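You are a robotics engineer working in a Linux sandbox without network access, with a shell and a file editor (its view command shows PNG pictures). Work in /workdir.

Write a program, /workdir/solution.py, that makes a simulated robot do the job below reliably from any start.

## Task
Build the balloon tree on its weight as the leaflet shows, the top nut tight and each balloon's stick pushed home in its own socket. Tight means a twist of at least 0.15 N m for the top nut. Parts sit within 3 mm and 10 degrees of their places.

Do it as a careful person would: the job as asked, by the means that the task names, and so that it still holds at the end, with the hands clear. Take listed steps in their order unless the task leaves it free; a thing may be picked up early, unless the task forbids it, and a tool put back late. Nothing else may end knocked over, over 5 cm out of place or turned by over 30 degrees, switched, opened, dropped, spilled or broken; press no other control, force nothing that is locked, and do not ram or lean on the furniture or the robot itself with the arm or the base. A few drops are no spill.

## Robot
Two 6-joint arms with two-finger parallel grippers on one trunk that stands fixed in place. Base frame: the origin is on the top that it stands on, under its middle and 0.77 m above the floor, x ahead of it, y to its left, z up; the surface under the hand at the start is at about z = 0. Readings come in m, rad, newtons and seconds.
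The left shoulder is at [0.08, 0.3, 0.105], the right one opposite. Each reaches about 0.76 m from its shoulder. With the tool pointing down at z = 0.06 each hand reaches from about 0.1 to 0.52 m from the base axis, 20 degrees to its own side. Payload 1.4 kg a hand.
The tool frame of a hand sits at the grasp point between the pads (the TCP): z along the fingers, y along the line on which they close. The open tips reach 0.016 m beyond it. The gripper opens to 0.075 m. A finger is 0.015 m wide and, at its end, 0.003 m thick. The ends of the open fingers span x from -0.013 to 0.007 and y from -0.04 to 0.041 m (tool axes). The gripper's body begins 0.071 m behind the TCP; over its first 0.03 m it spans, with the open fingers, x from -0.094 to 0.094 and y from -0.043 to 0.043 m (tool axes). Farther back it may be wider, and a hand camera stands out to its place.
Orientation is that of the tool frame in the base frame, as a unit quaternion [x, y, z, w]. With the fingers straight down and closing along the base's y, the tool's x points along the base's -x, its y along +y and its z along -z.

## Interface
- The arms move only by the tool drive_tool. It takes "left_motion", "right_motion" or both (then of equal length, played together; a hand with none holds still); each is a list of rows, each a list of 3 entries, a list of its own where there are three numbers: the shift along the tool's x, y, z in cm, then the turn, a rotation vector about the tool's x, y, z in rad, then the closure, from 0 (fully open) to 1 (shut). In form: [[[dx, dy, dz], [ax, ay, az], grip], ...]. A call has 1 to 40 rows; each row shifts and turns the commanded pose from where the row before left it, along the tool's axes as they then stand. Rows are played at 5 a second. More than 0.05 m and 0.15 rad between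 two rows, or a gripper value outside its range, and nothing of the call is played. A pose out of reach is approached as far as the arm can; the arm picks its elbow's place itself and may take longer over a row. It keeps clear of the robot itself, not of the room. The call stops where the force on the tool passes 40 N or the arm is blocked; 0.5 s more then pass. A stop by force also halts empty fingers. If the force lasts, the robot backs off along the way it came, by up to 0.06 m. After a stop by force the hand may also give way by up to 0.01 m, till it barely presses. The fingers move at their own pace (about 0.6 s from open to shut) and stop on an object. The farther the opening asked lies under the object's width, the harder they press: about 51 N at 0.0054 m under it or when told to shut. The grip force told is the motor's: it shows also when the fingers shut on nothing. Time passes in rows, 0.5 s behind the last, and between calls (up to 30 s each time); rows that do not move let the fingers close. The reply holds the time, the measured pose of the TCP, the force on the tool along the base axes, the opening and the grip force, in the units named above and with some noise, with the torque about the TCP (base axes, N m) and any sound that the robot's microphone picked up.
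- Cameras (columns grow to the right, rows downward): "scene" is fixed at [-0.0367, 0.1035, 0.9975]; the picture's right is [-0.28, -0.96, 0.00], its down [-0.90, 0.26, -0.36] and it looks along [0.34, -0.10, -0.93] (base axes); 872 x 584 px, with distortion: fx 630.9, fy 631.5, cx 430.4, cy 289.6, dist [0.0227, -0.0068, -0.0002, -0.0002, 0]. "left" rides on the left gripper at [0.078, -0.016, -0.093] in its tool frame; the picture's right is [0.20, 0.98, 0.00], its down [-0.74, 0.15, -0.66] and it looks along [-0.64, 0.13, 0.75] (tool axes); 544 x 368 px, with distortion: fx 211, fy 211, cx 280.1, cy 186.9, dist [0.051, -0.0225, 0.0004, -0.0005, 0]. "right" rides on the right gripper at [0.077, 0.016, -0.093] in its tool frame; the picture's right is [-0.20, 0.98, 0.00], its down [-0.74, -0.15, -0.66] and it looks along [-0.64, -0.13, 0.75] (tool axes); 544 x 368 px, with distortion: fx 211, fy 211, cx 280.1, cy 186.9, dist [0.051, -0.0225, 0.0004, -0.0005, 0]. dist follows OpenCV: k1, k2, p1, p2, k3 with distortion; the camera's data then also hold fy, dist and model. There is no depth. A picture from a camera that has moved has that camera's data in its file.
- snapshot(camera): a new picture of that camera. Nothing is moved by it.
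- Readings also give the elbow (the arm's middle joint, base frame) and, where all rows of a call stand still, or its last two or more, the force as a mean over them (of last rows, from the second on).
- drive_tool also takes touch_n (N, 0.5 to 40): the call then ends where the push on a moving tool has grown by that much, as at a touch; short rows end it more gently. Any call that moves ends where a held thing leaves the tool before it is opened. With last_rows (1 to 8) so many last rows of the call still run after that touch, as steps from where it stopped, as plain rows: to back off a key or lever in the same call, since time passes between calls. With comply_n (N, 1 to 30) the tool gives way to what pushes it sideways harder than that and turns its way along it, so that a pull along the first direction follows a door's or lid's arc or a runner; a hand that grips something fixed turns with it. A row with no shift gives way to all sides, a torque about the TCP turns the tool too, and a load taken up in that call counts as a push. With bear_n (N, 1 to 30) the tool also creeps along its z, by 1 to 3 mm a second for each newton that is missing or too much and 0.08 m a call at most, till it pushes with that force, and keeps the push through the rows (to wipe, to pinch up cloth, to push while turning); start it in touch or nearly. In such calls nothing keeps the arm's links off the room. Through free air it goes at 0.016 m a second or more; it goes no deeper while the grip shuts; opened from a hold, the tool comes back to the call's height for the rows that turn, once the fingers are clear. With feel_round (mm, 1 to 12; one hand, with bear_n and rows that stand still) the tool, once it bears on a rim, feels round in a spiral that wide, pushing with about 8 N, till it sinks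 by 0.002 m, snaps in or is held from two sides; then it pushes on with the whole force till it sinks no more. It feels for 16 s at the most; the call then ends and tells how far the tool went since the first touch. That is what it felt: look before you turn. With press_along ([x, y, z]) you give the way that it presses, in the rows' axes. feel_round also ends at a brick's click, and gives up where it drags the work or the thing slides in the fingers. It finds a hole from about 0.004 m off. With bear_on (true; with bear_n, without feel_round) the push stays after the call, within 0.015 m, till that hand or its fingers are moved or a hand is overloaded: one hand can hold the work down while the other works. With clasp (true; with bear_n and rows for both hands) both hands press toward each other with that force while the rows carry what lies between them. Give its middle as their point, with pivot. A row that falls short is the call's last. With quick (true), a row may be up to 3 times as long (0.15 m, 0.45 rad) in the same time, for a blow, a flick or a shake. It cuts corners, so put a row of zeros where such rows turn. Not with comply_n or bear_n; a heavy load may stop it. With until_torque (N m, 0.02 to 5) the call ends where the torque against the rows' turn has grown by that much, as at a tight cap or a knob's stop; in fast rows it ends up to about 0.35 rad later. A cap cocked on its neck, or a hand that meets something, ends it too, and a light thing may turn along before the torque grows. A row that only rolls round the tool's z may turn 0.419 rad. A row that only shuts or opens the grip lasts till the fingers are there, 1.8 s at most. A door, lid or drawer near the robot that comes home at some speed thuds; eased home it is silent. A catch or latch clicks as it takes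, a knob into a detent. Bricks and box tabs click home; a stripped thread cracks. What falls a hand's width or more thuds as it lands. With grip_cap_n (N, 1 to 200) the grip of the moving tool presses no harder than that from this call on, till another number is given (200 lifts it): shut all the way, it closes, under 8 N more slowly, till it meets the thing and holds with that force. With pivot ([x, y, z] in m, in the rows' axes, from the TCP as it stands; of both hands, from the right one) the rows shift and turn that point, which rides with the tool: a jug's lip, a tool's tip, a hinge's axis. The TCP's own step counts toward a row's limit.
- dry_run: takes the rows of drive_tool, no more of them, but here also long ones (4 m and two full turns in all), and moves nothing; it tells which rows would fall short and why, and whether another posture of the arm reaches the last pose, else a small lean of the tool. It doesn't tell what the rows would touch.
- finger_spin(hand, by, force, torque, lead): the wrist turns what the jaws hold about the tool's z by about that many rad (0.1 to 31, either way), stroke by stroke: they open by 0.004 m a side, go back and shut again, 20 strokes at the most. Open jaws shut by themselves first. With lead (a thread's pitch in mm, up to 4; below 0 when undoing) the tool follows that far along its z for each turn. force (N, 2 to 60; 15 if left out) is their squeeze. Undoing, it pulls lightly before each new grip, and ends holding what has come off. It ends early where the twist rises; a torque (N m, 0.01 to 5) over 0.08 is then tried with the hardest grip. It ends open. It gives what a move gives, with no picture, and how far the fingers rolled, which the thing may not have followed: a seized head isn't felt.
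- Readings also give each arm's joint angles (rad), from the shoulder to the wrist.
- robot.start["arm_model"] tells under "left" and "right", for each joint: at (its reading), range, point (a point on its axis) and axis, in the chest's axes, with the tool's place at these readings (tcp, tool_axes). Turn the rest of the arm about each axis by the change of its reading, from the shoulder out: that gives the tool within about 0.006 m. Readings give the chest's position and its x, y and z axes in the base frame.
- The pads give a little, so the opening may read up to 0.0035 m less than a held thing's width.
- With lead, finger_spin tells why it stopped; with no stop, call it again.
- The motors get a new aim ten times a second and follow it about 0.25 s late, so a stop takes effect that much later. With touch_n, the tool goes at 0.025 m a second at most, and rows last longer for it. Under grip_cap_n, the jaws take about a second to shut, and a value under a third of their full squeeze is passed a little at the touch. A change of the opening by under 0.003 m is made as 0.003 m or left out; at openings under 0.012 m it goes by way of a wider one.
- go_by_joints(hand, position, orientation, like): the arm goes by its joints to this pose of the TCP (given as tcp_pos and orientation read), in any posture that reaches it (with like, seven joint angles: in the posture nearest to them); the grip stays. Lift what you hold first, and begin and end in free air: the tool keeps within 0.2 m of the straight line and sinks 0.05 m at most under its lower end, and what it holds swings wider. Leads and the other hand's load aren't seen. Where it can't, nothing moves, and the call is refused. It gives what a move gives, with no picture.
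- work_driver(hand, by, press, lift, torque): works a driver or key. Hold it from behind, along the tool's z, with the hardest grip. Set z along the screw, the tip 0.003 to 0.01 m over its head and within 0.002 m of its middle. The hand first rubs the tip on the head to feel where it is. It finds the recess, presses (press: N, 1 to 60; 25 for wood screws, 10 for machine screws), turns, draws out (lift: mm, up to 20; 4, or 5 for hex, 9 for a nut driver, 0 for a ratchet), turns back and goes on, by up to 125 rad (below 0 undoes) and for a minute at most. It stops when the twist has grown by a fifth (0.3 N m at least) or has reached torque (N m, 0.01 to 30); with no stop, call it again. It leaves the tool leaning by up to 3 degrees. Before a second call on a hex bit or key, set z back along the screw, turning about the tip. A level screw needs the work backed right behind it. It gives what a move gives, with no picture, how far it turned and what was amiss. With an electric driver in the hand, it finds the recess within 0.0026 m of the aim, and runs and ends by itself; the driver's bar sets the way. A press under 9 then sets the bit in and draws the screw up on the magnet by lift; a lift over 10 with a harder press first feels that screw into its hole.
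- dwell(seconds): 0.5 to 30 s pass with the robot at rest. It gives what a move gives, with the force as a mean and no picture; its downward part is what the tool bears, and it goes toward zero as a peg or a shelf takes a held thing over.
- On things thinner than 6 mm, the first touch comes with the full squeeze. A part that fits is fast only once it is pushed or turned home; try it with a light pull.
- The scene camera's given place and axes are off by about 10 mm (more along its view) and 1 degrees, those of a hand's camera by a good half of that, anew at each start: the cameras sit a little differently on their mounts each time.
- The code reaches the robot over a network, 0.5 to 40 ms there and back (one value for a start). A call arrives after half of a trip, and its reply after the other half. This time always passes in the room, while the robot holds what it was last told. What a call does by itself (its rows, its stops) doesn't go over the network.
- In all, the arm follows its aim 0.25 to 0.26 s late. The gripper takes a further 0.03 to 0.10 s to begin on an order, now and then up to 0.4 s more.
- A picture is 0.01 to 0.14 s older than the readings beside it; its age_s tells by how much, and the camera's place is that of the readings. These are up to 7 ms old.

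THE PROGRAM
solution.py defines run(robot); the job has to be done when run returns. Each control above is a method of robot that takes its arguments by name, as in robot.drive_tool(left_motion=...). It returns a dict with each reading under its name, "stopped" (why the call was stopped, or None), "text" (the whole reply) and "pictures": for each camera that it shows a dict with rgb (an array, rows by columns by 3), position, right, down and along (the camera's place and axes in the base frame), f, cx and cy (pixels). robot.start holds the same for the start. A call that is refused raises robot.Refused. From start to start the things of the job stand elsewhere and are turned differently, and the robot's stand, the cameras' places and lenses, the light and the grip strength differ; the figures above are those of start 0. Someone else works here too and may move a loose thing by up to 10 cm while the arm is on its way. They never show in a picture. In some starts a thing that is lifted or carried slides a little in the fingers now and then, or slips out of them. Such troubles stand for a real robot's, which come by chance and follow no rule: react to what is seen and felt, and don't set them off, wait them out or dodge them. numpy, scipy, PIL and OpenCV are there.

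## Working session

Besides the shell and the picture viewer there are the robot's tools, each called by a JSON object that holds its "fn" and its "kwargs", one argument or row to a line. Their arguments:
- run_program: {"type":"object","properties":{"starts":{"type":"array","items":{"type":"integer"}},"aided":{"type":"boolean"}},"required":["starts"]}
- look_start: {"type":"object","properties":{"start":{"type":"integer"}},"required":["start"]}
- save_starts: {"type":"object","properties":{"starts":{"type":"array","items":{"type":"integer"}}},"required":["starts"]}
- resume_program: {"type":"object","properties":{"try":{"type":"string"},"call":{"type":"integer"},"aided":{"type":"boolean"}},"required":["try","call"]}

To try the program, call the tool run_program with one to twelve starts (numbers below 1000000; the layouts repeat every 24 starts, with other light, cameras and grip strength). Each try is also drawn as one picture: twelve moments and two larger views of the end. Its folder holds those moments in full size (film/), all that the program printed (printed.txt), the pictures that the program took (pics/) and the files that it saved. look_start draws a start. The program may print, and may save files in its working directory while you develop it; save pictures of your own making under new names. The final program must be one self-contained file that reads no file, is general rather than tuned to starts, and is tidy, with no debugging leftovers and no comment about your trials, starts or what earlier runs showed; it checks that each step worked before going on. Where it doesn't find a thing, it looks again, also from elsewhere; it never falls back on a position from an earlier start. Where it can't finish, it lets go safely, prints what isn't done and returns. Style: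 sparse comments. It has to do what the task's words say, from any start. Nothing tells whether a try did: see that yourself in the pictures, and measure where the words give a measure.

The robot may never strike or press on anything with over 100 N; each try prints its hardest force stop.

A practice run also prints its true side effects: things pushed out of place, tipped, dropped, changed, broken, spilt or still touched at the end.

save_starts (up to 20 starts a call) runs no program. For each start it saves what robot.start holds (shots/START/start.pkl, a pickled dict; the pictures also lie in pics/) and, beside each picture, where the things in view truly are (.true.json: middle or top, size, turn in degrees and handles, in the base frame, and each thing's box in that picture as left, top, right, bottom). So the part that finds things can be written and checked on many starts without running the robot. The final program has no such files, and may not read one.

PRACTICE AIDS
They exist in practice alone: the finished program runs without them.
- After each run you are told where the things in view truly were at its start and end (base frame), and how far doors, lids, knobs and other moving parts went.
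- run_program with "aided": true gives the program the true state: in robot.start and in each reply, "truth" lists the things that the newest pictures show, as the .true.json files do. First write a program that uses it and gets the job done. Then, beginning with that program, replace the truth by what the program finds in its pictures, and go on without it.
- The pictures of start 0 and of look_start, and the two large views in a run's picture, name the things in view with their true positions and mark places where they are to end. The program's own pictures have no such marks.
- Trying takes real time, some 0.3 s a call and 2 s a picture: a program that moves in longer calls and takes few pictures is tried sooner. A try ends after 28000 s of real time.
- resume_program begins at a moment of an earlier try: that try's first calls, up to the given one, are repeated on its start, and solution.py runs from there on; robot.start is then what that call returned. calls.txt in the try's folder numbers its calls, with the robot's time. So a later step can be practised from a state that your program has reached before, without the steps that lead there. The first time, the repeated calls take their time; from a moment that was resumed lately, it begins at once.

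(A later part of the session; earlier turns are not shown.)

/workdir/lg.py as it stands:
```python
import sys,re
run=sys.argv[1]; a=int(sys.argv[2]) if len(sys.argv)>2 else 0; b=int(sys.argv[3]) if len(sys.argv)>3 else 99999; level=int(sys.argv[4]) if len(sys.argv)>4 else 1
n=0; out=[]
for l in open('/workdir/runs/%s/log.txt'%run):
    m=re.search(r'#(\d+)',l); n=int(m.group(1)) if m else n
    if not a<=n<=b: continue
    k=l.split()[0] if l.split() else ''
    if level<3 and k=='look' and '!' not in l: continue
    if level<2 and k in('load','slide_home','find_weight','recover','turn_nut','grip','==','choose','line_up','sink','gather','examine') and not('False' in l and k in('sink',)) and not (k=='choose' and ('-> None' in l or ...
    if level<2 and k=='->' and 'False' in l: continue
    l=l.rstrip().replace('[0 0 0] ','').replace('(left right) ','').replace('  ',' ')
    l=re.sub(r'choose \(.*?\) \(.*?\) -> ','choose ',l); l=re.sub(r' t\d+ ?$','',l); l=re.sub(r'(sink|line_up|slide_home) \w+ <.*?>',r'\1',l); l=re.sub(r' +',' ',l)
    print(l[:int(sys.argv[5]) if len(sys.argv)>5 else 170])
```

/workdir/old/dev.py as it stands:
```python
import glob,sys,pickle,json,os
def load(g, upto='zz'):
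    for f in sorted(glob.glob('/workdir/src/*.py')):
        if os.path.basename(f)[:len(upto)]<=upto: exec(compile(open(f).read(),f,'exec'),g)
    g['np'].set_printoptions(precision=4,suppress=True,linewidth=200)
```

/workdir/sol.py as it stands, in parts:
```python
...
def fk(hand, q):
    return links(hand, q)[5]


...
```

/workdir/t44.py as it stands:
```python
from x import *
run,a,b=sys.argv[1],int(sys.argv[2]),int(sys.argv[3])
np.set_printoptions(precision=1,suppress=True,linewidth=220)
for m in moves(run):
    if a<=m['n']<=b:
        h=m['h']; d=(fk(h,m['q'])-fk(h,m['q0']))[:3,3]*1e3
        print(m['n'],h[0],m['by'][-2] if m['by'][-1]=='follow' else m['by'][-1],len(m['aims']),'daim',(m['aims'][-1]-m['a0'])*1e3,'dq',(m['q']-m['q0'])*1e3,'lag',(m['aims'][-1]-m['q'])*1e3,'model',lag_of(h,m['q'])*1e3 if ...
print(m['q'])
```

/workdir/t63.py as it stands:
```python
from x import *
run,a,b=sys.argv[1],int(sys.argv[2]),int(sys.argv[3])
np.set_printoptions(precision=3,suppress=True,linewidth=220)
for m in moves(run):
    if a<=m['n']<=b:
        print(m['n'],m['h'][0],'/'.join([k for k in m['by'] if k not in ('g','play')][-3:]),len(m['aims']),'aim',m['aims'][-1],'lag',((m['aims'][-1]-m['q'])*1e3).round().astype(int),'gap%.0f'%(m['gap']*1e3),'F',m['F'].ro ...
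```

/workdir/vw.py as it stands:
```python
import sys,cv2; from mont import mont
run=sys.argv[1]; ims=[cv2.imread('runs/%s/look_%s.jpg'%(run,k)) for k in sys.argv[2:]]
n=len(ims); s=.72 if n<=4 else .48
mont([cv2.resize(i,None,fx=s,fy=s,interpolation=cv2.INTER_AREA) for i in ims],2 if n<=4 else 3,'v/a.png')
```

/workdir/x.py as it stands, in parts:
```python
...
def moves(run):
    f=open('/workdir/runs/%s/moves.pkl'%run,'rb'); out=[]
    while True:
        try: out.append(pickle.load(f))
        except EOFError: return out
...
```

```bash
cd /workdir; for a in "1 736 744" "2 740 745" "0 911 915" "2 856 859" "3 897 901" "4 809 813" "9 905 909" "8 1275 1277"; do set -- $a; echo "== $1"; python t63.py 038_start$1 $2 $3; done
```

```text
== 1
736 r put/advance/build 1 aim [0.63  0.171 2.082 1.043 0.316 1.378] lag [0 0 0 0 1 1] gap4 F [2 0 0]
737 r put/advance/build 1 aim [0.63  0.171 2.082 1.043 0.316 1.378] lag [1 1 0 2 1 1] gap14 F [1 1 0]
738 r put/advance/build 4 aim [0.521 0.275 1.957 1.393 0.375 1.035] lag [-11  22 -31  50  17 -40] gap14 F [-8  0 -1]
743 r fetch/advance/build 1 aim [0.521 0.275 1.957 1.393 0.375 1.035] lag [-10  19 -26  25  14 -13] gap22 F [-7  1  0]
744 r take/fetch/advance 17 aim [0.76  1.194 0.681 1.015 0.59  1.819] lag [ -1  56 -88  30  14   1] gap22 F [-12 -10   0]
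== 2
740 l hand_over/advance/build 6 aim [0.53  0.422 1.182 0.801 1.108 0.116] lag [ -8 -30  17  20 -16 -10] gap48 F [ 8 -5  4]
745 r put/advance/build 52 aim [ 0.73  -0.621  2.554  0.305  0.548 -1.086] lag [ 38   2  47 -96  37  59] gap5 F [ 3 -4  4]
== 0
911 r put/advance/build 1 aim [ 0.432 -0.261  1.996  0.882  1.266  0.768] lag [ -2 -11  -9  11  -7  -4] gap25 F [-1  1 -1]
912 r measure/put/advance 38 aim [ 0.695 -0.473  2.428  0.797  0.413 -1.475] lag [  9  -1  21 -32 -20  17] gap25 F [3 0 2]
914 r put/advance/build 1 aim [ 0.695 -0.473  2.428  0.797  0.413 -1.475] lag [  9  -1  20 -28 -20  14] gap25 F [ 3 -1  3]
915 r measure/put/advance 36 aim [ 1.001 -0.57   2.515  0.637  1.686  1.588] lag [  8   5  18 -21   1  10] gap14 F [0 0 1]
== 2
856 r measure/put/advance 25 aim [ 0.875 -0.686  2.568  0.613  1.082 -1.158] lag [ -3  12  30 -21  50   1] gap24 F [ 2 -3  7]
858 r put/advance/build 1 aim [ 0.875 -0.686  2.568  0.613  1.082 -1.158] lag [-2 13 24 -3 38 -2] gap24 F [ 1 -2  6]
859 r measure/put/advance 36 aim [ 0.776 -0.171  1.691  0.964  1.568  1.495] lag [ 184  376 -385   -3  652 2075] gap14 F [0 0 0]
== 3
897 r put/advance/build 1 aim [ 0.419 -0.198  1.942  0.853  1.236  0.785] lag [ -3 -10 -19  19  -8 -13] gap26 F [-1  1 -1]
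898 r measure/put/advance 28 aim [ 0.348 -0.245  2.284  0.709  0.39  -0.665] lag [  6  20   3 -45   1   8] gap25 F [-2 -7  4]
900 r put/advance/build 1 aim [ 0.348 -0.245  2.284  0.709  0.39  -0.665] lag [  6  20   3 -43   1   2] gap25 F [-2 -5  4]
901 r measure/put/advance 21 aim [ 0.366  0.658  1.356  1.151  0.574 -1.309] lag [  3  75  38  53 118  37] gap22 F [-1 -1 11]
== 4
811 l close_up/examine/advance 11 aim [-0.503  0.598  1.216  0.951  1.483 -0.816] lag [  1  -1  41 -44  12  15] gap13 F [-9 -5 -3]
813 l close_up/examine/advance 28 aim [-0.768  0.989  0.769  1.334  1.375  1.162] lag [ -7 -18  90 -42 -16  19] gap13 F [-1 -2  0]
== 9
905 r put/advance/build 1 aim [ 0.018 -0.113  1.863  1.054  1.     0.547] lag [ -8  -7 -27  21  -9 -10] gap26 F [ 0  2 -1]
906 r measure/put/advance 26 aim [ 0.874 -0.172  1.581  1.125  1.617  1.361] lag [ -6  21   4  36 -18  -4] gap26 F [ 2 -2  2]
908 r put/advance/build 1 aim [ 0.874 -0.172  1.581  1.125  1.617  1.361] lag [ -6  21   3  37 -17  -5] gap26 F [ 2 -1  3]
909 r measure/put/advance 28 aim [ 1.441 -0.515  2.637  0.629  2.627  1.909] lag [ -38   57   80  176 -211  -88] gap26 F [-5 -7 17]
== 8
1276 l inspect/advance/build 1 aim [-0.822 -0.394  1.604  1.241  1.523  0.051] lag [ -8   0 -23  14   7   2] gap27 F [ 1  0 -4]
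1277 l close_up/inspect/advance 22 aim [ 0.298 -0.13   2.226  0.781  0.345 -0.975] lag [  14    7    9   49 -118  -21] gap27 F [4 2 2]
```

```bash
cd /workdir; python lg.py 038_start0 285 420 2 200
```

```text
 line_up -> rel[ 0.1 0.2 53.1 1.9 1.8 -2.5] gap20.5 F[4 2 2] #299
 feel_in True -0.2,0.6,1.5 0.4,0.3,-1.9 0.5,-0.1,-5.2 gap20.5 F[ 1 -2 2] #301
 sink 0.0336 3 -> False rel[-0.6 -3.1 39.4 -1.1 0.9 0.2] gap20.5 F[-2 -3 5] #308
 slide_home -> False rel[-0.6 -3.1 39.4 -1.1 0.9 0.2] gap20.5 F[-2 -3 5] #308
 load sleeve moved [ 0.1 -0.2 0. 0.1 -0. -0.1] gap20.5 F[ 0 1 -4]
 line_up -> rel[ 0.5 -0.3 53.1 1.3 1. -2.8] gap20.5 F[4 0 2] #329
 feel_in True 0.3,-0.0,1.5 1.2,-0.6,-0.6 1.3,-1.5,-6.1 gap20.5 F[ 0 -1 2] #331
 sink 0.0336 3 -> False rel[ 1. -3.8 39.6 -1.2 0.8 0.8] gap20.5 F[-2 -2 7] #338
 slide_home -> False rel[ 1. -3.8 39.6 -1.2 0.8 0.8] gap20.5 F[-2 -2 7] #338
 load sleeve moved [ 0. -0. -0.1 0.1 0.4 -0.2] gap20.5 F[ 0 0 -4]
 line_up -> rel[ 0.6 0.1 54.8 0.6 1.8 -0.5] gap20.5 F[3 1 0] #355
 feel_in True 0.2,0.3,3.2 0.2,0.1,0.7 1.1,-0.7,-3.5 -0.4,-0.3,-7.9 gap20.5 F[ 1 -3 2] #358
 sink 0.0336 3 -> False rel[-0.8 -3.9 39.5 -1.2 1.1 0.3] gap20.5 F[-1 -2 6] #365
 slide_home -> False rel[-0.8 -3.9 39.5 -1.2 1.1 0.3] gap20.5 F[-1 -2 6] #365
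 !! the upper sleeve does not go in (in put) #366
== ck (trouble) #366
recover #366
 locate weight -> False [228 -19 0] #371
== ck #372 t552 cpu 54 wall 680
choose (<upper sleeve> sleeve right held/a0/z0 None None) #372
put right <upper sleeve> #372
 load sleeve moved [-0.2 0.2 -0. -0.5 0. -0. ] gap20.5 F[-1 1 -3]
 line_up -> rel[-0.6 -0.1 55. 0. -0.9 -1.1] gap20.5 F[2 1 4] #386
 feel_in True -0.4,-0.1,3.4 0.7,-0.7,-0.5 -0.4,-0.7,-1.2 -1.0,0.0,-3.5 0.0,0.0,-6.9 gap20.5 F[ 0 -1 1] #390
 sink 0.0336 3 -> True rel[ 0.3 0.7 31.9 0.1 -0.1 -0.1] gap20.5 F[4 3 2] #391
 sink 0 3 -> True rel[ 0.2 -0.7 0.2 -0.3 0.2 0.1] gap20.5 F[ 0 -1 5] #392
 load sleeve moved [ 0.2 0. -0.1 -0.1 0.9 0.2] gap20.5 F[0 0 2]
 slide_home -> True rel[ 0.3 -0.4 -0.3 0.6 0.1 -0.1] gap20.5 F[0 0 2] #396
 -> off [-0. 0.2 -0.4 -1.2 -0.5 -0.7] TRUE weight [231, -20, 64] y-1.0 t0 | sleeve [231, -20, 47] y-130.0 t0 | sleeve [231, -19, 88] y-136.0
== ck #402 t589 cpu 56 wall 727
examine hub2 #403
 gather (. . .) {'hub2': 1} -> hub2[ 250 -167 19]/t2 missing {} #409
== ck #410 t605 cpu 57 wall 742
choose (<two-socket hub> hub2 right body/a-24/z10 [ 250 -168 19] None) #411
take right hub2 body/a-24/z10 [ 250 -168 19] 200 #411
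 grip right hub2 body/a-24/z10 (right) 200 -> gap26.7 F[-1 -1 3] #420
```

```bash
cd /workdir; python t44.py 038_start0 299 309 | cut -c1-220; python t44.py 038_start0 389 392 | cut -c1-220; ls runs/038_start0/look_3[0-9][0-9]* | tr '\n' ' ' | sed 's#runs/038_start0/look_##g'
```

```text
300 r advance 1 daim [ 1.6 34.7  0.   0.   0.  12.9] dq [ 1.4 11.9 -0.   0.3  2.5 15.4] lag [-5.   9.7  8.9 -8.6 -0.7  4.2] model  dp [-0.4  0.4 -3.7] F [ 1. -2.  1.]
301 r advance 1 daim [  1.4  10.1   0.    0.    0.  -26.7] dq [ 2.5 10.6  0.1 -0.4  2.5 -1. ] lag [ -6.1   9.3   8.8  -8.2  -3.2 -21.5] model  dp [ 0.1  0.6 -3.2] F [ 1. -2.  2.]
302 r put 8 daim [ -51.8   21.5   81.7 -108.  -114.8  -31.1] dq [ -46.2    7.4   63.9  -98.  -108.   -27.5] lag [-11.8  23.3  26.5 -18.2 -10.  -25.1] model  dp [ 0.4  0.8 -7.5] F [-1. -4.  8.]
303 r advance 20 daim [ 17.7 -26.   -4.1   5.3  33.2  30.2] dq [ 7.5  5.2 -6.9  0.8  6.4 -3.1] lag [ -1.6  -7.9  29.3 -13.7  16.8   8.2] model  dp [0.1 1.9 0.7] F [ 4. -0.  5.]
304 r put 5 daim [-17.7  26.    4.1   1.9  -0.7 -30.2] dq [-3.3 -1.9  4.1 -6.   4.5 -1.3] lag [-16.   20.   29.2  -5.7  11.7 -20.7] model  dp [ 1.7 -0.8 -0.4] F [-1. -2.  8.]
305 r advance 20 daim [ 17.7 -25.9  -4.   -2.    0.7  30.2] dq [ 3.5 -3.   4.5 -6.1 -4.9  1.3] lag [-1.8 -2.9 20.8 -1.7 17.3  8.2] model  dp [-1.8  0.8  0.3] F [ 5. -0.  6.]
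306 r put 5 daim [-17.7  25.9   4.   32.5   0.1 -30.2] dq [-2.2  0.5  0.2  0.5  2.6  1.6] lag [-17.2  22.5  24.6  30.2  14.8 -23.6] model  dp [ 0.9 -0.6 -0.5] F [-1. -1.  6.]
307 r advance 20 daim [ 17.7 -25.9  -3.7 -32.8  -0.   30.2] dq [-0.2 -0.   0.5 -2.9 -6.7 -2.7] lag [ 0.7 -3.4 20.4  0.3 21.4  9.3] model  dp [-0.6  0.6  0.6] F [ 5. -0.  4.]
308 r put 5 daim [-17.7  25.9   3.7  32.8   0.  -30.2] dq [-2.9  0.9  1.1 -0.4  4.9  0.9] lag [-14.1  21.6  22.9  33.6  16.6 -21.8] model  dp [ 1.4 -0.9 -0.9] F [-2. -3.  5.]
309 r build 7 daim [  -1.8  -45.6 -148.7  134.3  -19.2   -1.5] dq [  -1.4  -11.7 -101.1  137.8   -0.4  -15.2] lag [-14.5 -12.3 -24.7  30.1  -2.2  -8.1] model [ 6.  11.6 17.8 18.5 15.3 14. ] dp [-0.9 -1.9 23.2] F [-0.  0.
[ 0.5 -0.2  2.5  0.4  0.6  1. ]
389 r advance 1 daim [ 0.   2.8  5.4  0.   0.  -8.5] dq [ -0.2   1.4   4.4   0.7   0.2 -24.2] lag [  1.7   9.   14.9 -10.3  -2.6  -6.7] model  dp [ 0.4 -0.7 -2.2] F [ 0. -1.  3.]
390 r advance 1 daim [ 0.  10.  -4.3  0.   0.  42.1] dq [-0.4 10.4  1.2 -0.6 -0.2 21.3] lag [ 2.   8.6  9.4 -9.6 -2.4 14.1] model  dp [-0.7  0.1 -3.5] F [-0. -1.  1.]
391 r put 7 daim [  -1.5  -30.4   79.9 -100.   -15.9  -35.9] dq [ -0.4 -12.   73.6 -89.2  -0.2  -6.9] lag [  1.   -9.9  15.8 -20.4 -18.1 -14.8] model  dp [ -0.7  -1.1 -12.3] F [4. 3. 2.]
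392 r put 7 daim [   7.8   73.8  110.4 -160.2    9.4   23.1] dq [   4.2   48.8  109.9 -167.3   -1.6    3.1] lag [  4.6  15.1  16.2 -13.4  -7.1   5.2] model [ 6.  12.  17.4 18.6 15.2 14. ] dp [ -0.6   1.7 -32.2] F [ 0. -1
[ 0.5 -0.2  2.5  0.4  0.6  1. ]
311l.jpg 313l.jpg 314r.jpg 321l.jpg 322r.jpg 328l.jpg 329r.jpg 341l.jpg 343l.jpg 344r.jpg 351l.jpg 352r.jpg 354l.jpg 355r.jpg 370l.jpg 371r.jpg 376l.jpg 378l.jpg 379r.jpg 385l.jpg 386r.jpg 395l.jpg 396r.jpg 
```

```bash
cd /workdir; python t63.py 038_start0 301 302; python t63.py 038_start0 390 391; python vw.py 038_start0 328l 329r 385l 386r
```

```text
301 r slide_home/put/advance 1 aim [ 0.774 -0.391  2.355  0.289  0.986 -0.508] lag [ -6   9   9  -8  -3 -21] gap20 F [ 1 -2  2]
302 r sink/slide_home/put 8 aim [ 0.722 -0.369  2.436  0.181  0.871 -0.539] lag [-12  23  27 -18 -10 -25] gap20 F [-1 -4  8]
390 r slide_home/put/advance 1 aim [ 0.74  -0.364  2.362  0.263  0.895 -0.483] lag [  2   9   9 -10  -2  14] gap20 F [ 0 -1  1]
391 r sink/slide_home/put 7 aim [ 0.738 -0.394  2.442  0.163  0.879 -0.519] lag [  1 -10  16 -20 -18 -15] gap20 F [4 3 2]
```

View /workdir/v/a.png

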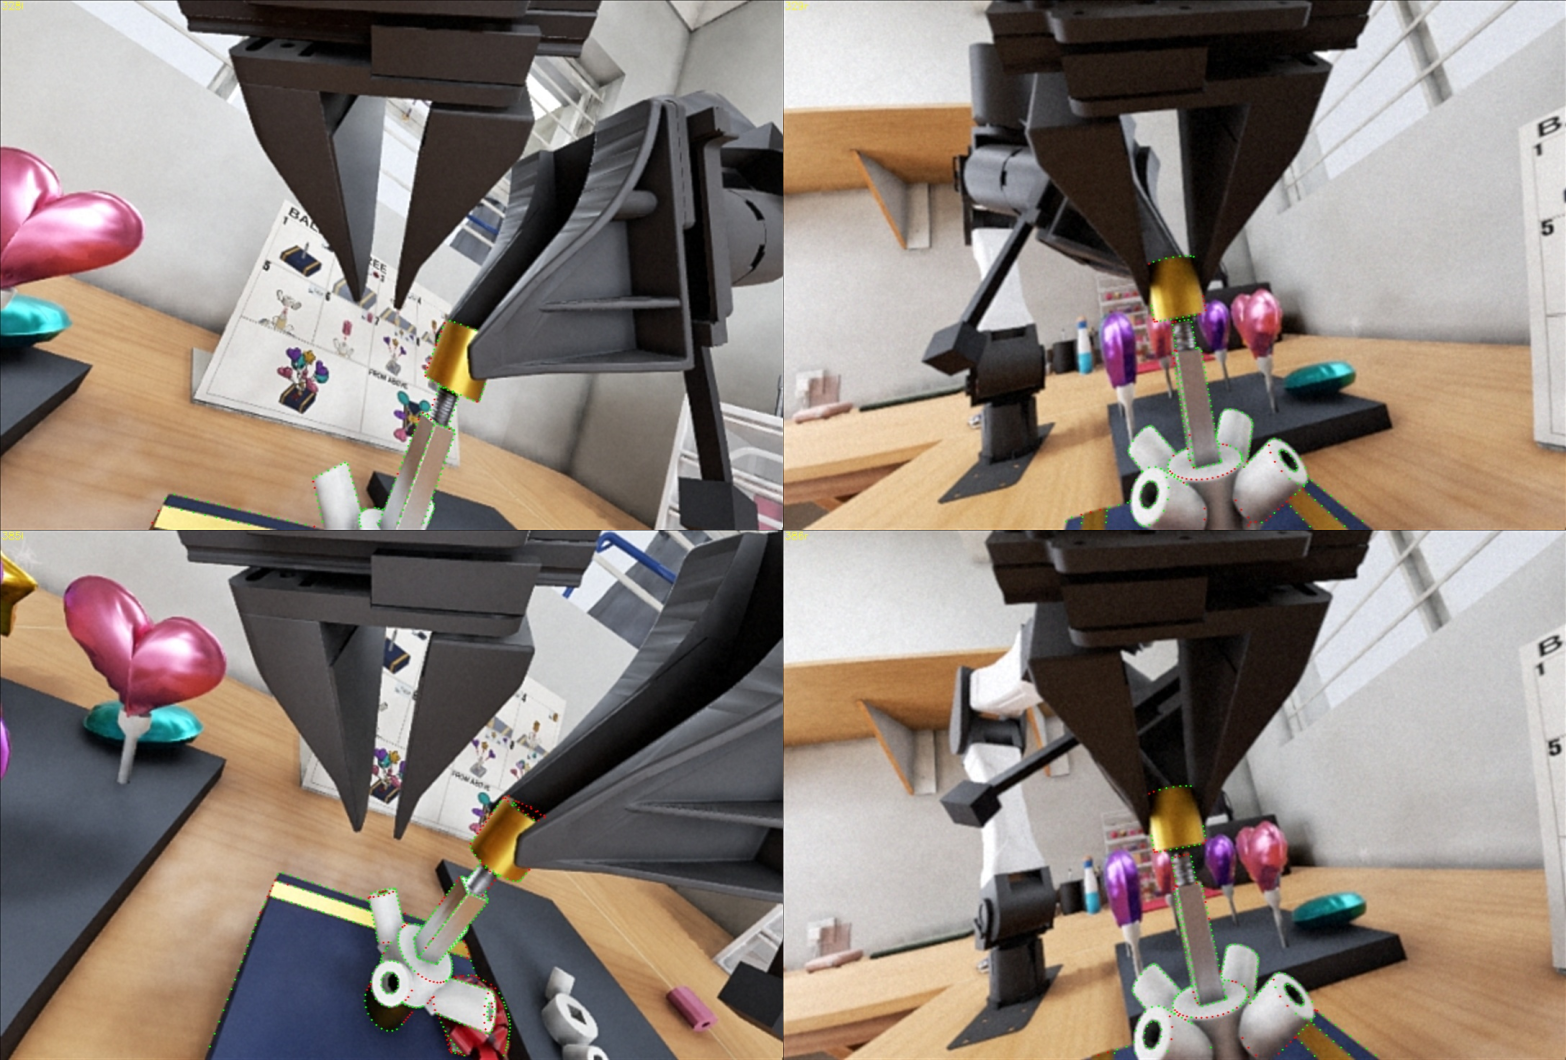

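```bash
cd /workdir; grep -n "ROD_TOP\|THREAD\|DECK *=\|def weight" src/c_models.py | head; python lg.py 038_start0 650 690 2 180 | head -30; echo ==1; python lg.py 038_start1 100 160 3 180 | head -40
```

```text
27:DECK, SHOULDER, ROD_TOP = 0.035, 0.116, 0.1276
31:def weight_shape():
42:    return s.solid(drum(0.004, SHOULDER - 0.001, 0.004, ROD_TOP, 12), 'any', 3e-4, probes=0).done(1)
 feel_in False -0.1,0.1,2.9 -0.0,-0.1,1.7 0.2,1.9,1.2 0.3,0.6,1.3 0.3,0.1,1.1 0.9,-0.0,0.9 1.2,0.0,1.1 1.1,-0.1,1.1 1.0,-0.1,1.5 0.9,-0.2,1.5 0.8,-0.2,1.0 1.1,-0.5,1.0 1.2,-0.4,1.2
 slide_home -> False rel[ 1.1 -0.3 19.5 -0.2 -0. 0.9] gap31.0 F[2 4 3] #661
 load purple moved [-0.5 -0.2 -0.2 -0. -1.4 0.2] gap31.0 F[-4 -7 -6]
 !! the purple has slid in the fingers (in put) #667
== ck (trouble) #668
recover #668
 locate weight -> False [227 -18 0] #673
== ck #674 t1049 cpu 79 wall 1335
choose (<right purple heart> purple right held/a72/z0 None (stick/a72/z41 [ 495 -176 219])) #674
hand_over right stick/a72/z41 [ 495 -176 219] #674
 load purple moved [ 0.5 -0.1 -0.1 0.1 0.1 0.1] gap31.0 F[4 2 4]
 load purple moved [ 0. 0.1 -0.2 0. -0.1 -0. ] gap31.0 F[3 2 4]
 grip left purple stick/a72/z41 -> gap7.3 F[-6 6 -1] #688
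==1
 look #105 l+s: weight 400/0.65
== ck #106 t205 cpu 29 wall 261
examine bow #107
 look #112 r+r:
 gather (. . .) {'bow': 1} -> bow[ 244 -317 26]/t178 missing {} #113
 look #113 r+r: bow 298/0.50
== ck #114 t219 cpu 31 wall 277
examine sleeve #115
 look #120 l+l:
 gather (. . .) {'sleeve': 1} -> sleeve[391 15 12]/t0 missing {} #121
 look #121 l+l: sleeve 157/0.55
== ck #122 t233 cpu 33 wall 295
examine sleeve #123
 look #127 r+r:
 gather (. . .) {'sleeve': 1} -> sleeve[ 351 -221 30]/t0 missing {} #128
 look #128 r+r: sleeve 162/0.59
== ck #129 t245 cpu 34 wall 311
choose (<lower sleeve> sleeve right body/a48/z4 [ 351 -221 30] None) #130
take right sleeve body/a48/z4 [ 351 -221 30] 200 #130
 look #133 r: sleeve 65/0.03!
 !! the sleeve is not where it was (in grip) #133
== ck (trouble) #134
recover #134
 locate weight -> False [186 2 0] #139
== ck #140 t254 cpu 36 wall 321
examine sleeve #141
 look #146 r+r: weight 235/0.45
 gather (. . .) {'sleeve': 1} -> sleeve[ 273 -210 30]/t0 missing {} #147
 look #147 r+r: sleeve 68/0.43 weight 235/0.46
== ck #148 t269 cpu 37 wall 338
choose (<lower sleeve> sleeve right body/a36/z4 [391 15 12] None) #149
take right sleeve body/a36/z4 [391 15 12] 200 #149
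 look #153 r: sleeve 72/0.56
 look #155 r: sleeve 73/0.53
 grip right sleeve body/a36/z4 (right) 200 -> gap20.7 F[-2 -3 0] #159
```

```bash
cd /workdir; echo ==2; python lg.py 038_start2 118 175 3 180 | head -40; echo ==3; python lg.py 038_start3 600 790 2 180 | head -70
```

```text
==2
 look #120 l+r: sleeve 50/0.36 weight 425/0.38
 load sleeve moved [ 0.2 -0.1 0.2 -0.2 0.6 0.3] gap20.4 F[ 0 0 -1]
 slide_home -> True rel[-0. -0.9 0.1 0.4 0.2 0.1] gap20.4 F[ 0 0 -1] #120
 look #125 l+r: sleeve 84/0.38 weight 489/0.49
 -> off [-0.3 -0.5 0. 0.7 -0.8 0.2] TRUE weight [221, -37, 64] y-1.0 t0 | sleeve [221, -38, 47] y-14.0 t0 | sleeve [386, -297, 30] y-2.0
== ck #126 t218 cpu 36 wall 268
choose (<bow> bow right dome/a-35/z8 [ 231 -316 12] None) #127
take right bow dome/a-35/z8 [ 231 -316 12] 200 #127
 look #130 r: bow 66/0.41 weight 215/0.54
 look #132 r: bow 65/0.42 weight 179/0.46
 !! the fingers did not shut on the bow (in grip) #137
== ck (trouble) #137
recover #137
 locate weight -> False [222 -38 0] #142
== ck #143 t237 cpu 37 wall 289
examine bow #144
 look #149 r+r: weight 143/0.39
 gather (. . .) {'bow': 1} -> bow[ 138 -384 12]/t39 missing {} #150
 look #150 r+r: bow 105/0.37 weight 143/0.39
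== ck #151 t251 cpu 39 wall 307
choose (<bow> bow right dome/a11/z8 [ 139 -383 12] (dome/a-144/z8 [395 0 219])) #152
take right bow dome/a11/z8 [ 139 -383 12] 200 #152
 look #155 r: bow 74/0.43 board 53/0.14!
 look #157 r: bow 77/0.45
 grip right bow dome/a11/z8 (right) 200 -> gap38.1 F[1 1 2] #160
look #163 r: bow 82/0.42
load bow moved [-0.8 0. 0.3 -0.1 2.2 -0.4] gap38.1 F[ 0 0 -4]
fetched block 0/0.00 board 57/0.16
== ck #164 t265 cpu 40 wall 324
choose (<bow> bow right held/a-10/z0 None (dome/a-144/z8 [394 -1 217])) #164
hand_over right dome/a-144/z8 [394 -1 217] #164
 look #167 r: bow 82/0.31
 look #167 r: bow 91/0.32
 load bow moved [-0.2 0.1 0.6 -0.2 2.5 -0.7] gap38.1 F[ 0 -1 5]
 look #171 l+r: bow 189/0.35 weight 166/0.52
 load bow moved [-0.2 -0.3 -0. -1.8 -1.3 -0.1] gap38.1 F[1 0 5]
 look #173 l+r: bow 194/0.37 weight 165/0.50
==3
== ck (trouble) #600
recover #600
 locate weight -> False [244 -18 0] #605
== ck #606 t959 cpu 70 wall 1196
locate block -> False [318 237 0] #610
examine purple #610
 gather (. . .) {'purple': 1} -> purple[209 166 5]/t0 missing {} #615
== ck #616 t973 cpu 72 wall 1213
choose (<left purple heart> purple right body/a72/z106 [210 166 5] None) #617
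take right purple body/a72/z106 [210 166 5] 6 #617
 grip right purple body/a72/z106 (right) 6 -> gap32.2 F[-1 -4 1] #626
load purple moved [ 0.8 -0.4 -0.6 -5.7 -1.3 -3.5] gap30.8 F[-1 0 -4]
 #632 drive_tool: None | heard: thud
== ck (trouble) #633
recover #633
 locate weight -> False [244 -18 0] #638
== ck #639 t1001 cpu 73 wall 1239
locate block -> False [316 234 0] #643
examine purple #643
 gather (. . .) {'purple': 1} -> purple[138 138 14]/t84 missing {} #648
== ck #649 t1008 cpu 74 wall 1253
choose (<right purple heart> purple left stick/a84/z41 [138 138 14] None) #650
take left purple stick/a84/z41 [138 138 14] 200 #650
 grip left purple stick/a84/z41 (left) 200 -> gap4.6 F[ 3 -4 0] #659
load purple moved [-0.5 -0.3 0.5 0.6 1.7 -0.2] gap4.6 F[-1 0 -4]
fetched block 21/0.31 board 0/0.00
== ck #663 t1032 cpu 76 wall 1272
choose (<right purple heart> purple left held/a-79/z0 None None) #663
put left <right purple heart> #663
 load purple moved [-0.9 0.3 1.9 -0.7 -2.5 -0.3] gap4.6 F[ 3 -4 1]
 line_up -> rel[-0. -0.4 21.2 -0.8 -1.6 -0.1] gap4.6 F[-4 0 0] #678
 feel_in True -0.0,-0.4,3.2 1.3,0.3,1.5 -0.2,0.1,-0.7 -0.1,-0.4,-1.5 0.7,0.2,-5.8 gap4.6 F[-2 2 1] #682
 sink 0 1 -> True rel[-0.4 -0.6 1.1 -0.8 -0.2 -0.2] gap4.6 F[-1 2 5] #683
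 load purple moved [-0.3 0. 0.2 -0.1 0. -0.1] gap4.6 F[2 0 2]
 slide_home -> True rel[-0.3 -0.6 1.4 -0.5 0.2 -0. ] gap4.6 F[2 0 2] #687
 -> off [ -0.2 0.2 1.7 -4.6 0.9 -179.2] TRUE weight [245, -17, 64] y-179.0 t0 | purple [183, -15, 162] y-180.0
== ck #693 t1067 cpu 78 wall 1319
choose (<left purple heart> purple left body/a-11/z106 [348 273 5] (stick/a84/z41 [ 500 -231 88])) #694
take left purple body/a-11/z106 [348 273 5] 6 #694
 grip left purple body/a-11/z106 (left) 6 -> gap31.8 F[4 2 1] #703
load purple moved [ 0.2 0. -0.4 0.1 -0.5 1. ] gap30.8 F[-1 1 -4]
fetched block 43/0.49 board 0/0.00
== ck #707 t1090 cpu 79 wall 1339
choose (<left purple heart> purple left held/a-12/z0 None (stick/a84/z41 [ 518 -125 139])) #707
hand_over left stick/a84/z41 [ 518 -125 139] #707
 load purple moved [ 0.1 -0. -0.3 0.4 0.1 0.1] gap30.8 F[-9 3 -2]
 load purple moved [ 0.3 -0.1 -0.2 0. 1.3 -0.3] gap30.8 F[-8 2 -1]
 grip right purple stick/a84/z41 -> gap4.6 F[-3 -1 0] #721
 load purple moved [ 1.7 0.1 1.6 -0.5 -0.6 0.4] gap4.6 F[-2 -1 0]
== ck #726 t1110 cpu 81 wall 1365
choose (<left purple heart> purple right held/a80/z0 None None) #726
put right <left purple heart> #726
 load purple moved [-0.8 0.1 0.5 1.1 -0.4 -0.4] gap4.6 F[1 0 3]
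 line_up -> rel[ 0. 0.6 21.3 0.1 0.6 -0.6] gap4.6 F[2 2 3] #737
 feel_in True 0.0,0.6,3.3 -0.4,1.0,3.1 -0.0,0.5,3.0 -0.2,0.7,2.9 0.0,-0.4,-1.3 0.2,-0.6,-2.0 0.6,0.1,-5.4 gap4.6 F[-3 -1 2] #743
 sink 0 1 -> True rel[ 0.3 0.4 0.6 0.3 -0.2 0. ] gap4.6 F[5 4 4] #744
 load purple moved [-0.7 -0.1 -0. 0.1 -0.1 0.1] gap4.6 F[2 2 1]
 slide_home -> True rel[ 0.5 0.8 1. 0.4 -0.2 0.1] gap4.6 F[2 2 1] #748
 -> off [ -0.3 0.1 1.8 3.7 0.4 -179.2] TRUE weight [245, -17, 64] y-179.0 t0 | purple [183, -14, 162] y-179.0 t36 | purple [306, -18, 162] y-178.0
== ck #754 t1141 cpu 83 wall 1405
choose (<star> star left stick/a-95/z41 [430 290 32] (body/a48/z91 [449 -20 255])) effort #755
take left star stick/a-95/z41 [430 290 32] 200 #755
 !! the fingers did not shut on the star (in grip) #766
== ck (trouble) #766
recover #766
 locate weight -> False [244 -18 0] #771
== ck #772 t1160 cpu 85 wall 1422
examine star #773
 gather (. . .) {'star': 1} -> star[429 291 31]/t99 missing {} #781
== ck #782 t1182 cpu 86 wall 1441
```

```bash
cd /workdir; python lg.py 038_start3 575 633 3 180 | head -40; python t44.py 038_start3 591 599 | cut -c1-220;  python t44.py 038_start3 626 632 | cut -c1-220
```

```text
 look #575 l+r: weight 317/0.72
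== ck #576 t919 cpu 68 wall 1158
examine star #577
 look #582 l+l:
 gather (. . .) {'star': 1} -> star[416 296 33]/t100 missing {} #583
 look #583 l+l: star 195/0.56
== ck #584 t932 cpu 69 wall 1171
choose (<left purple heart> purple right body/a72/z106 [207 160 5] None) #585
take right purple body/a72/z106 [207 160 5] 6 #585
 look #588 r: purple 114/0.65
 look #590 r: purple 118/0.66
 grip right purple body/a72/z106 [-1 0 0] (right) 6 -> gap32.2 F[-1 -4 2] #593
look #596 r: purple 99/0.67
load purple moved [ 0.8 -0.2 0.4 -6.1 -3.5 -2.5] gap30.8 F[-1 -1 -5]
== ck (trouble) #600
recover #600
 locate weight -> False [244 -18 0] #605
== ck #606 t959 cpu 70 wall 1196
locate block -> False [318 237 0] #610
examine purple #610
 look #614 l+l: weight 101/0.52
 gather (. . .) {'purple': 1} -> purple[209 166 5]/t0 missing {} #615
 look #615 l+l: purple 201/0.60 weight 131/0.50
== ck #616 t973 cpu 72 wall 1213
choose (<left purple heart> purple right body/a72/z106 [210 166 5] None) #617
take right purple body/a72/z106 [210 166 5] 6 #617
 look #621 r: purple 114/0.62
 look #623 r: purple 117/0.58
 grip right purple body/a72/z106 (right) 6 -> gap32.2 F[-1 -4 1] #626
look #629 r: purple 99/0.67
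load purple moved [ 0.8 -0.4 -0.6 -5.7 -1.3 -3.5] gap30.8 F[-1 0 -4]
 #632 drive_tool: None | heard: thud
== ck (trouble) #633
recover #633
591 r fetch 4 daim [ 32.7  88.9 -69.3 -14.6  42.1  36. ] dq [ 19.9  88.2 -72.7 -12.2  14.7   8.2] lag [  3.8  24.3 -30.  -20.3  13.2  12.3] model  dp [ 0.3 21.8 -5.8] F [-2. -7.  1.]
592 r advance 1 daim [ -0.2   6.5  19.6 -25.5   7.8  -3.9] dq [  2.1   5.6   0.4 -30.2  13.5  -0.3] lag [  1.5  25.2 -10.7 -15.6   7.5   8.7] model  dp [2.4 3.  3.7] F [-0. -4.  3.]
593 r advance 1 daim [0. 0. 0. 0. 0. 0.] dq [-0.3  1.8 -0.8  0.2 -0.2  0.7] lag [  1.8  23.4  -9.9 -15.8   7.6   8. ] model  dp [ 0.2  0.2 -0.6] F [-1. -4.  2.]
594 r build 7 daim [ -12.6 -110.6  -90.   187.3  -20.1  -13.1] dq [ -6.8 -49.  -55.6 195.4  -3.7  -2.2] lag [ -4.  -38.2 -44.3 -23.8  -8.8  -2.8] model  dp [ -0.9 -10.6   5. ] F [ 1. -0. -8.]
595 r build 1 daim [0. 0. 0. 0. 0. 0.] dq [  0.1 -21.   -9.4   3.7  -3.3   0.8] lag [ -4.1 -17.1 -34.9 -27.5  -5.5  -3.7] model  dp [-0.2  1.2 12.9] F [-1. -1. -5.]
597 r build 6 daim [  12.7  105.2  118.5 -191.9   24.3    5.9] dq [   7.1   53.9   71.3 -189.6    6.5    5. ] lag [  1.6  34.2  12.3 -29.8  12.4  -2.7] model  dp [ -0.2   6.8 -15.1] F [-0. -3.  7.]
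598 r build 1 daim [ -1.6 -34.2 -12.3  29.8 -12.4   2.7] dq [ 0.6  0.5  1.1 -5.9 -0.9  0. ] lag [-0.6 -0.5 -1.1  5.9  0.9 -0. ] model  dp [-0.3  0.5  0.6] F [2. 2. 0.]
599 r build 1 daim [0. 0. 0. 0. 0. 0.] dq [-0.4 -0.3  0.4 -0.3  0.3 -0.4] lag [-0.3 -0.2 -1.5  6.2  0.5  0.4] model [ 6.  17.8 17.2 20.5 11.7 14. ] dp [ 0.2 -0.1  0. ] F [2. 3. 0.]
[0.4 0.1 1.5 1.2 1.6 1.6]
626 r advance 1 daim [0. 0. 0. 0. 0. 0.] dq [-0.5  0.4 -1.5 -7.   2.5  7.7] lag [  4.3  10.6  -9.2 -13.3   5.1   9.2] model  dp [0.7 1.  1.9] F [-1. -4.  1.]
627 r build 7 daim [-14.3 -98.9 -87.7 182.5 -17.3 -14.1] dq [ -5.4 -48.8 -56.  182.3  -0.4  -2.2] lag [ -4.6 -39.5 -40.9 -13.2 -11.9  -2.6] model  dp [-0.7 -8.2  8.6] F [-1. -0. -8.]
628 r build 1 daim [0. 0. 0. 0. 0. 0.] dq [ -0.3 -20.8 -18.2  -1.5  -0.2   0.6] lag [ -4.2 -18.7 -22.7 -11.7 -11.7  -3.2] model  dp [ 1.5  3.3 17.7] F [-1.  0. -4.]
630 r build 7 daim [  12.9  106.7  115.5 -189.2   14.4    8.5] dq [   6.4   54.3   66.1 -209.5   -1.6    1. ] lag [ 2.3 33.8 26.7  8.6  4.4  4.2] model  dp [ 0.3  9.  -9.5] F [ 0. -1.  7.]
631 r build 1 daim [ -2.3 -33.8 -26.7  -8.6  -4.4  -4.2] dq [-0.5  0.9  0.7 -7.5 -0.  -0.5] lag [ 0.5 -0.9 -0.7  7.5  0.   0.5] model  dp [0.5 0.5 0.9] F [ 0. -1. -0.]
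632 r build 1 daim [0. 0. 0. 0. 0. 0.] dq [ 0.8 -0.2 -0.4  0.6  1.2  0.1] lag [-0.2 -0.7 -0.2  6.9 -1.2  0.4] model [ 6.  18.4 17.2 20.4 12.  14. ] dp [-0.1  0.1  0.1] F [ 0. -1. -1.]
[0.4 0.1 1.5 1.2 1.6 1.6]
```

```bash
cd /workdir; grep -n -B8 -A1 "ck (trouble)" runs/038_start4/log.txt | grep -v "^--" | cut -c1-170 | sed -n 20,52p; grep -h "^fetched" -B3 runs/038_start*/log.txt | grep -A3 "grip.* 6 ->" | grep fetched | awk '{print $3}' | sort -t/ -k2 -n | tr '\n' ' '
```

```text
360-recover  #813 t1190
411-choose (<right teal balloon> <left teal balloon> <right pink heart>) (pink teal teal) ((False 0 14) (False 0.001 40)) -> (<right pink heart> pink left stick/a-47/z32 
412-take left pink stick/a-47/z32 [269 368   5] 6 #919 t1332
413-    look #922 l: pink 68/0.53 weight 89/0.45
414-    look #924 l: pink 52/0.52 weight 85/0.42
415-  grip left pink stick/a-47/z32 [0 0 0] (left) 6 -> gap5.0 F[-2  0  8] #928 t1347 
416-look #931 l: pink 56/0.11! weight 91/0.51 block 63/0.07!
417-look #931 l: pink 55/0.14! weight 91/0.51 block 64/0.07!
418-load pink moved [-0.  0.  0.  0.  0.  0.] gap5.0 F[-1  1 -4]
419:== ck (trouble) #935 t1356
420-recover  #935 t1356
606-  look #1253 l+l: teal 166/0.52 weight 41/0.23
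607-== ck #1254 t1811 cpu 168 wall 2147
608-choose (<left teal balloon>) (teal) ((False 0 14) (False 0.001 40)) -> None effort #1255 t1811 
609-choose (<left teal balloon>) (teal) ((True 0 14) (True 0.002 40)) -> None spin effort #1255 t1811 
610-take left teal stick/a-84/z41 [223 484  -8] 200 #1255 t1811
611-    look #1258 l: teal 93/0.26 weight 94/0.34
612-    look #1260 l: teal 98/0.24 weight 62/0.33 block 76/0.16!
613-    !! the fingers did not shut on the teal (in grip) #1266 t1825
614:== ck (trouble) #1266 t1825
615-recover  #1266 t1825
672-== ck #1377 t1963 cpu 186 wall 2316
673-look_over  #1378 t1963
674-  look #1386 l+r+s: weight 161/0.50 teal 106/0.05!
675-== ck #1387 t1989 cpu 189 wall 2345
676-look #1388 s: weight 161/0.50 teal 62/0.05!
677-inspect <left teal balloon> #1388 t1989
678-  look #1394 l+l: teal 200/0.12! weight 244/0.46 pink 36/0.05!
679-  !! the left teal balloon is not in its place (in inspect) #1394 t2002
680:== ck (trouble) #1395 t2004
681-recover  #1395 t2004
0/0.00 0/0.00 0/0.00 0/0.00 0/0.00 8/0.14 24/0.38 65/0.42 17/0.43 24/0.43 54/0.44 20/0.45 30/0.47 38/0.48 25/0.49 39/0.51 26/0.52 40/0.52 29/0.53 41/0.53 48/0.54 46/0.56 73/0.56 65/0.57 114/0.60 37/0.60 43/0.60 38/0.61 41/0.61 61/0.61 61/0.61 41/0.62 48/0.62 58/0.62 52/0.63 47/0.64 51/0.65 52/0.65 53/0.65 54/0.65 54/0.68 
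```

```bash
cd /workdir; cat > t64.py <<'E'
"""lifts out of holes"""
from x import *
np.set_printoptions(precision=1,suppress=True,linewidth=220)
for run in sorted(glob.glob('runs/038_start*/')):
    run=run.split('/')[1]; L=open('runs/%s/log.txt'%run).read().split('\n'); M={m['n']:m for m in moves(run)}
    for l in L:
        if l.strip().startswith('grip') and ' 6 -> ' in l:
            n=int(l.split('#')[1].split()[0]); m=M[n+1]; h=m['h']; d=(fk(h,m['q'])-fk(h,m['q0']))[:3,3]*1e3
            print(run[-1],n,' '.join(l.split()[1:4]),d,m['F'].round())
E
python t64.py
```

```text
0 604 right purple body/a72/z106 [ 2.9 -0.8 33.5] [-0.  0. -4.]
0 734 left purple body/a11/z106 [ 0.5 -0.3 32.8] [-6.  1. -5.]
0 795 left star body/a59/z91 [-0.3 -0.3 32.7] [ 0. -0. -4.]
0 862 right pink body/a48/z106 [ 2.7 -1.3 34.2] [ -9. -10.  -4.]
1 614 left purple body/a36/z106 [ 1.3 -0.1 34.6] [-0.  1. -4.]
1 686 left star body/a36/z91 [ 1.1  0.3 31.9] [-1.  1. -4.]
1 760 right pink stick/a-59/z41 [ 2.7 -2.3 35.6] [ 8.  8. -2.]
1 799 left teal body/a48/z103 [-0.8 -0.4 34.3] [-0.  0. -4.]
1 843 left pink stick/a-47/z41 [ 1.4  0.5 34.8] [-2.  1. -4.]
1 908 left teal stick/a-47/z32 [ 1.3  1.1 34.2] [-3.  1. -5.]
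2 547 right purple body/a72/z106 [ 1.1 -6.5 36.4] [-1. -0. -4.]
2 719 left purple body/a24/z106 [ 0.9  0.5 32.5] [-6. -1. -5.]
2 789 right pink body/a59/z106 [ 2.8 -1.5 31.6] [-2.  0. -5.]
2 826 left teal body/a48/z103 [ 0.2  0.7 33.4] [ 0. -0. -5.]
2 979 right pink body/a59/z106 [ 2.8  1.1 34.6] [ -7. -15.  -4.]
3 197 right bow dome/a-35/z8 [ 1.4 -0.2 34.5] [-1.  0. -3.]
3 593 right purple body/a72/z106 [ -0.9 -10.6   5. ] [ 1. -0. -8.]
3 626 right purple body/a72/z106 [-0.7 -8.2  8.6] [-1. -0. -8.]
3 703 left purple body/a-11/z106 [ 0.7 -0.3 32.2] [ 0.  1. -4.]
3 852 right teal body/a48/z103 [ 2.4 -1.7 32. ] [ -5. -14.  -5.]
3 891 left pink body/a48/z106 [ 1.1 -0.2 34.3] [ 1.  1. -4.]
3 1014 right teal body/a59/z103 [ 2.8 -0.8 32.8] [-11. -10.  -4.]
4 146 right bow dome/a-35/z8 [ 2.4  1.9 36. ] [-2.  1. -4.]
4 523 left purple body/a11/z106 [ 2.4  4.8 36.6] [-3. -1. -5.]
4 631 left purple body/a0/z106 [ 3.8  0.6 36.1] [-5. -0. -5.]
4 696 left teal body/a-59/z103 [ 2.6  0.6 38.7] [-1.  1. -3.]
4 836 left pink body/a36/z106 [-0.3  0.5 33.9] [-4.  1. -4.]
4 928 left pink stick/a-47/z32 [ 1.  -0.7 34.8] [-1. -0. -4.]
5 141 right bow dome/a-35/z8 [ 0.6  0.3 35. ] [-1. -1. -4.]
5 506 left purple body/a11/z106 [-0.2 -1.3 32.8] [-7. -0. -4.]
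5 548 left star body/a36/z91 [ 0.1 -1.1 33.4] [ 0.  0. -4.]
5 672 left teal body/a-24/z103 [ 0.4  0.  32.3] [-0. -0. -4.]
5 712 left pink body/a-24/z106 [ 0.2  0.5 33.9] [-0.  1. -4.]
5 785 left pink stick/a-47/z41 [ 1.2 -2.  34.6] [-1.  0. -4.]
5 850 left teal stick/a-47/z32 [ 3.5  0.2 34. ] [-1.  1. -4.]
7 149 right bow dome/a-35/z8 [ 1.3 -0.5 33.7] [-1. -1. -4.]
7 510 left star body/a48/z91 [ 0.3  0.7 33.3] [-1.  1. -4.]
7 571 right purple body/a36/z106 [ 2.6 -1.1 33.5] [ -6. -10.  -5.]
7 630 left purple body/a-11/z106 [-0.1  0.1 32.5] [-1.  0. -5.]
7 696 left teal body/a-35/z103 [ 0.1  0.6 32.4] [ 0. -0. -4.]
7 741 right pink body/a59/z106 [ 0.4 -1.1 27.4] [ -6. -14.  -5.]
7 802 left pink stick/a-47/z41 [-1.3  0.2 34. ] [ 0. -1. -4.]
8 575 left purple body/a0/z106 [-0.8  0.4 28.2] [-6. -1. -5.]
8 626 left purple body/a11/z106 [ 0.2  1.5 29.5] [-3.  3. -5.]
8 788 right pink body/a59/z106 [ 2.3 -0.7 35.9] [-1. -0. -5.]
8 890 left teal stick/a-47/z32 [ 1.1 -0.6 31.4] [ 0. -1. -4.]
8 1053 left pink stick/a-47/z41 [ 1.7 -0.9 34.6] [-2.  1. -4.]
9 270 right bow dome/a-35/z8 [-0.5  0.8 35. ] [-0. -0. -4.]
9 639 left purple body/a11/z106 [ 0.1 -0.  35. ] [-7.  2. -5.]
9 855 right pink body/a36/z106 [ 1.6 -0.1 32.2] [-9. -9. -6.]
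```

```bash
cd /workdir; python vw.py 038_start4 924l 931l; python lg.py 038_start4 935 975 2 170 | head -20; python t44.py 038_start4 925 934 | cut -c1-200
```

```text
== ck (trouble) #935
recover #935
 locate weight -> False [318 74 0] #940
== ck #941 t1359 cpu 97 wall 1674
locate block -> False [312 290 0] #945
examine pink #945
 gather (. . .) {'pink': 1} -> pink[277 350 54]/t98 missing {} #951
== ck #952 t1372 cpu 99 wall 1688
choose (<right pink heart> pink left stick/a96/z32 [277 350 54] (body/a24/z106 [327 150 249])) #953
take left pink stick/a96/z32 [277 350 54] 200 #953
 grip left pink stick/a96/z32 (left) 200 -> gap4.7 F[ 6 -2 1] #962
load pink moved [ 0.7 -0.1 -0.1 -0.2 -1.5 0.4] gap4.7 F[ 0 0 -4]
fetched block 51/0.65 board 0/0.00
== ck #966 t1387 cpu 101 wall 1702
choose (<right pink heart> pink left held/a103/z0 None (body/a24/z106 [328 151 248])) #966
hand_over left body/a24/z106 [328 151 248] #966
 load pink moved [ 0.1 0. -0.4 -0.1 0.2 -0.5] gap4.7 F[3 2 5]
 load pink moved [ 0.1 -0.1 0.2 -0.8 1.5 0.1] gap4.7 F[3 2 4]
925 l fetch 3 daim [  78.2  -23.7   63.5 -136.   -32.    96. ] dq [  72.1  -18.1   57.6 -108.   -29.6   94.1] lag [ 10.   -2.6  12.5 -33.1 -20.9  13.7] model  dp [ 11.7 -11.4  -8.3] F [-3.  7.  6.]
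926 l advance 1 daim [ -6.4  32.3  -4.2  -7.   -8.1 -36.6] dq [  0.1   7.6   0.3  -6.3 -12.8   1.9] lag [  3.5  22.1   8.  -33.8 -16.2 -24.8] model  dp [1.5 0.5 0.3] F [-2. -2. 10.]
927 l advance 1 daim [  0.   13.    0.   -2.1   4.4 -13.5] dq [ -0.8   5.9   0.9  -0.5 -13.8  -5.9] lag [  4.4  29.2   7.1 -35.4   2.1 -32.4] model  dp [ 0.9 -0.5  1. ] F [-2. -1. 12.]
928 l advance 1 daim [0. 0. 0. 0. 0. 0.] dq [ -0.7  21.5   2.1  -8.9 -27.2 -23.9] lag [  5.    7.7   5.  -26.5  29.3  -8.5] model  dp [ 1.6 -1.   0. ] F [-2. -0.  8.]
929 l build 7 daim [   6.3 -133.3  -84.5  211.7  -50.4   29.7] dq [   5.1 -106.9  -64.2  169.6   -3.6    9. ] lag [  6.2 -18.6 -15.2  15.6 -17.5  12.3] model  dp [ 1.  -0.7 34.8] F [-1. -0. -4.]
930 l build 1 daim [0. 0. 0. 0. 0. 0.] dq [ 1.  -6.8 -0.3  5.6 -1.7  0.5] lag [  5.2 -11.9 -15.   10.  -15.8  11.8] model  dp [ 0.  -0.7  1.6] F [-1.  1. -4.]
932 l build 9 daim [ -22.4  139.8   93.  -196.4   42.6  -35. ] dq [ -16.2  111.8   66.4 -119.9  -61.2  -17.8] lag [ -0.9  16.1  11.6 -66.5  88.   -5.4] model  dp [  0.9  -3.1 -22.8] F [-0.  0. 11.]
933 l build 1 daim [  0.9 -16.1 -11.6  66.5 -88.    5.4] dq [ 3.3  1.1 -1.6 12.6 -6.4 -1.7] lag [ -3.3  -1.1   1.6 -12.6   6.4   1.7] model  dp [ 0.3 -1.6  1.9] F [-1.  1.  3.]
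934 l build 1 daim [0. 0. 0. 0. 0. 0.] dq [-0.8  0.8 -1.1 -2.9  0.5 -1.9] lag [-2.5 -1.9  2.6 -9.7  5.9  3.7] model [ 6.  13.7 13.4 12.2 19.9 14. ] dp [ 0.1  0.7 -0.3] F [-0. -0.  2.]
[-0.8 -0.4  1.6  1.2  1.6 -0. ]
```

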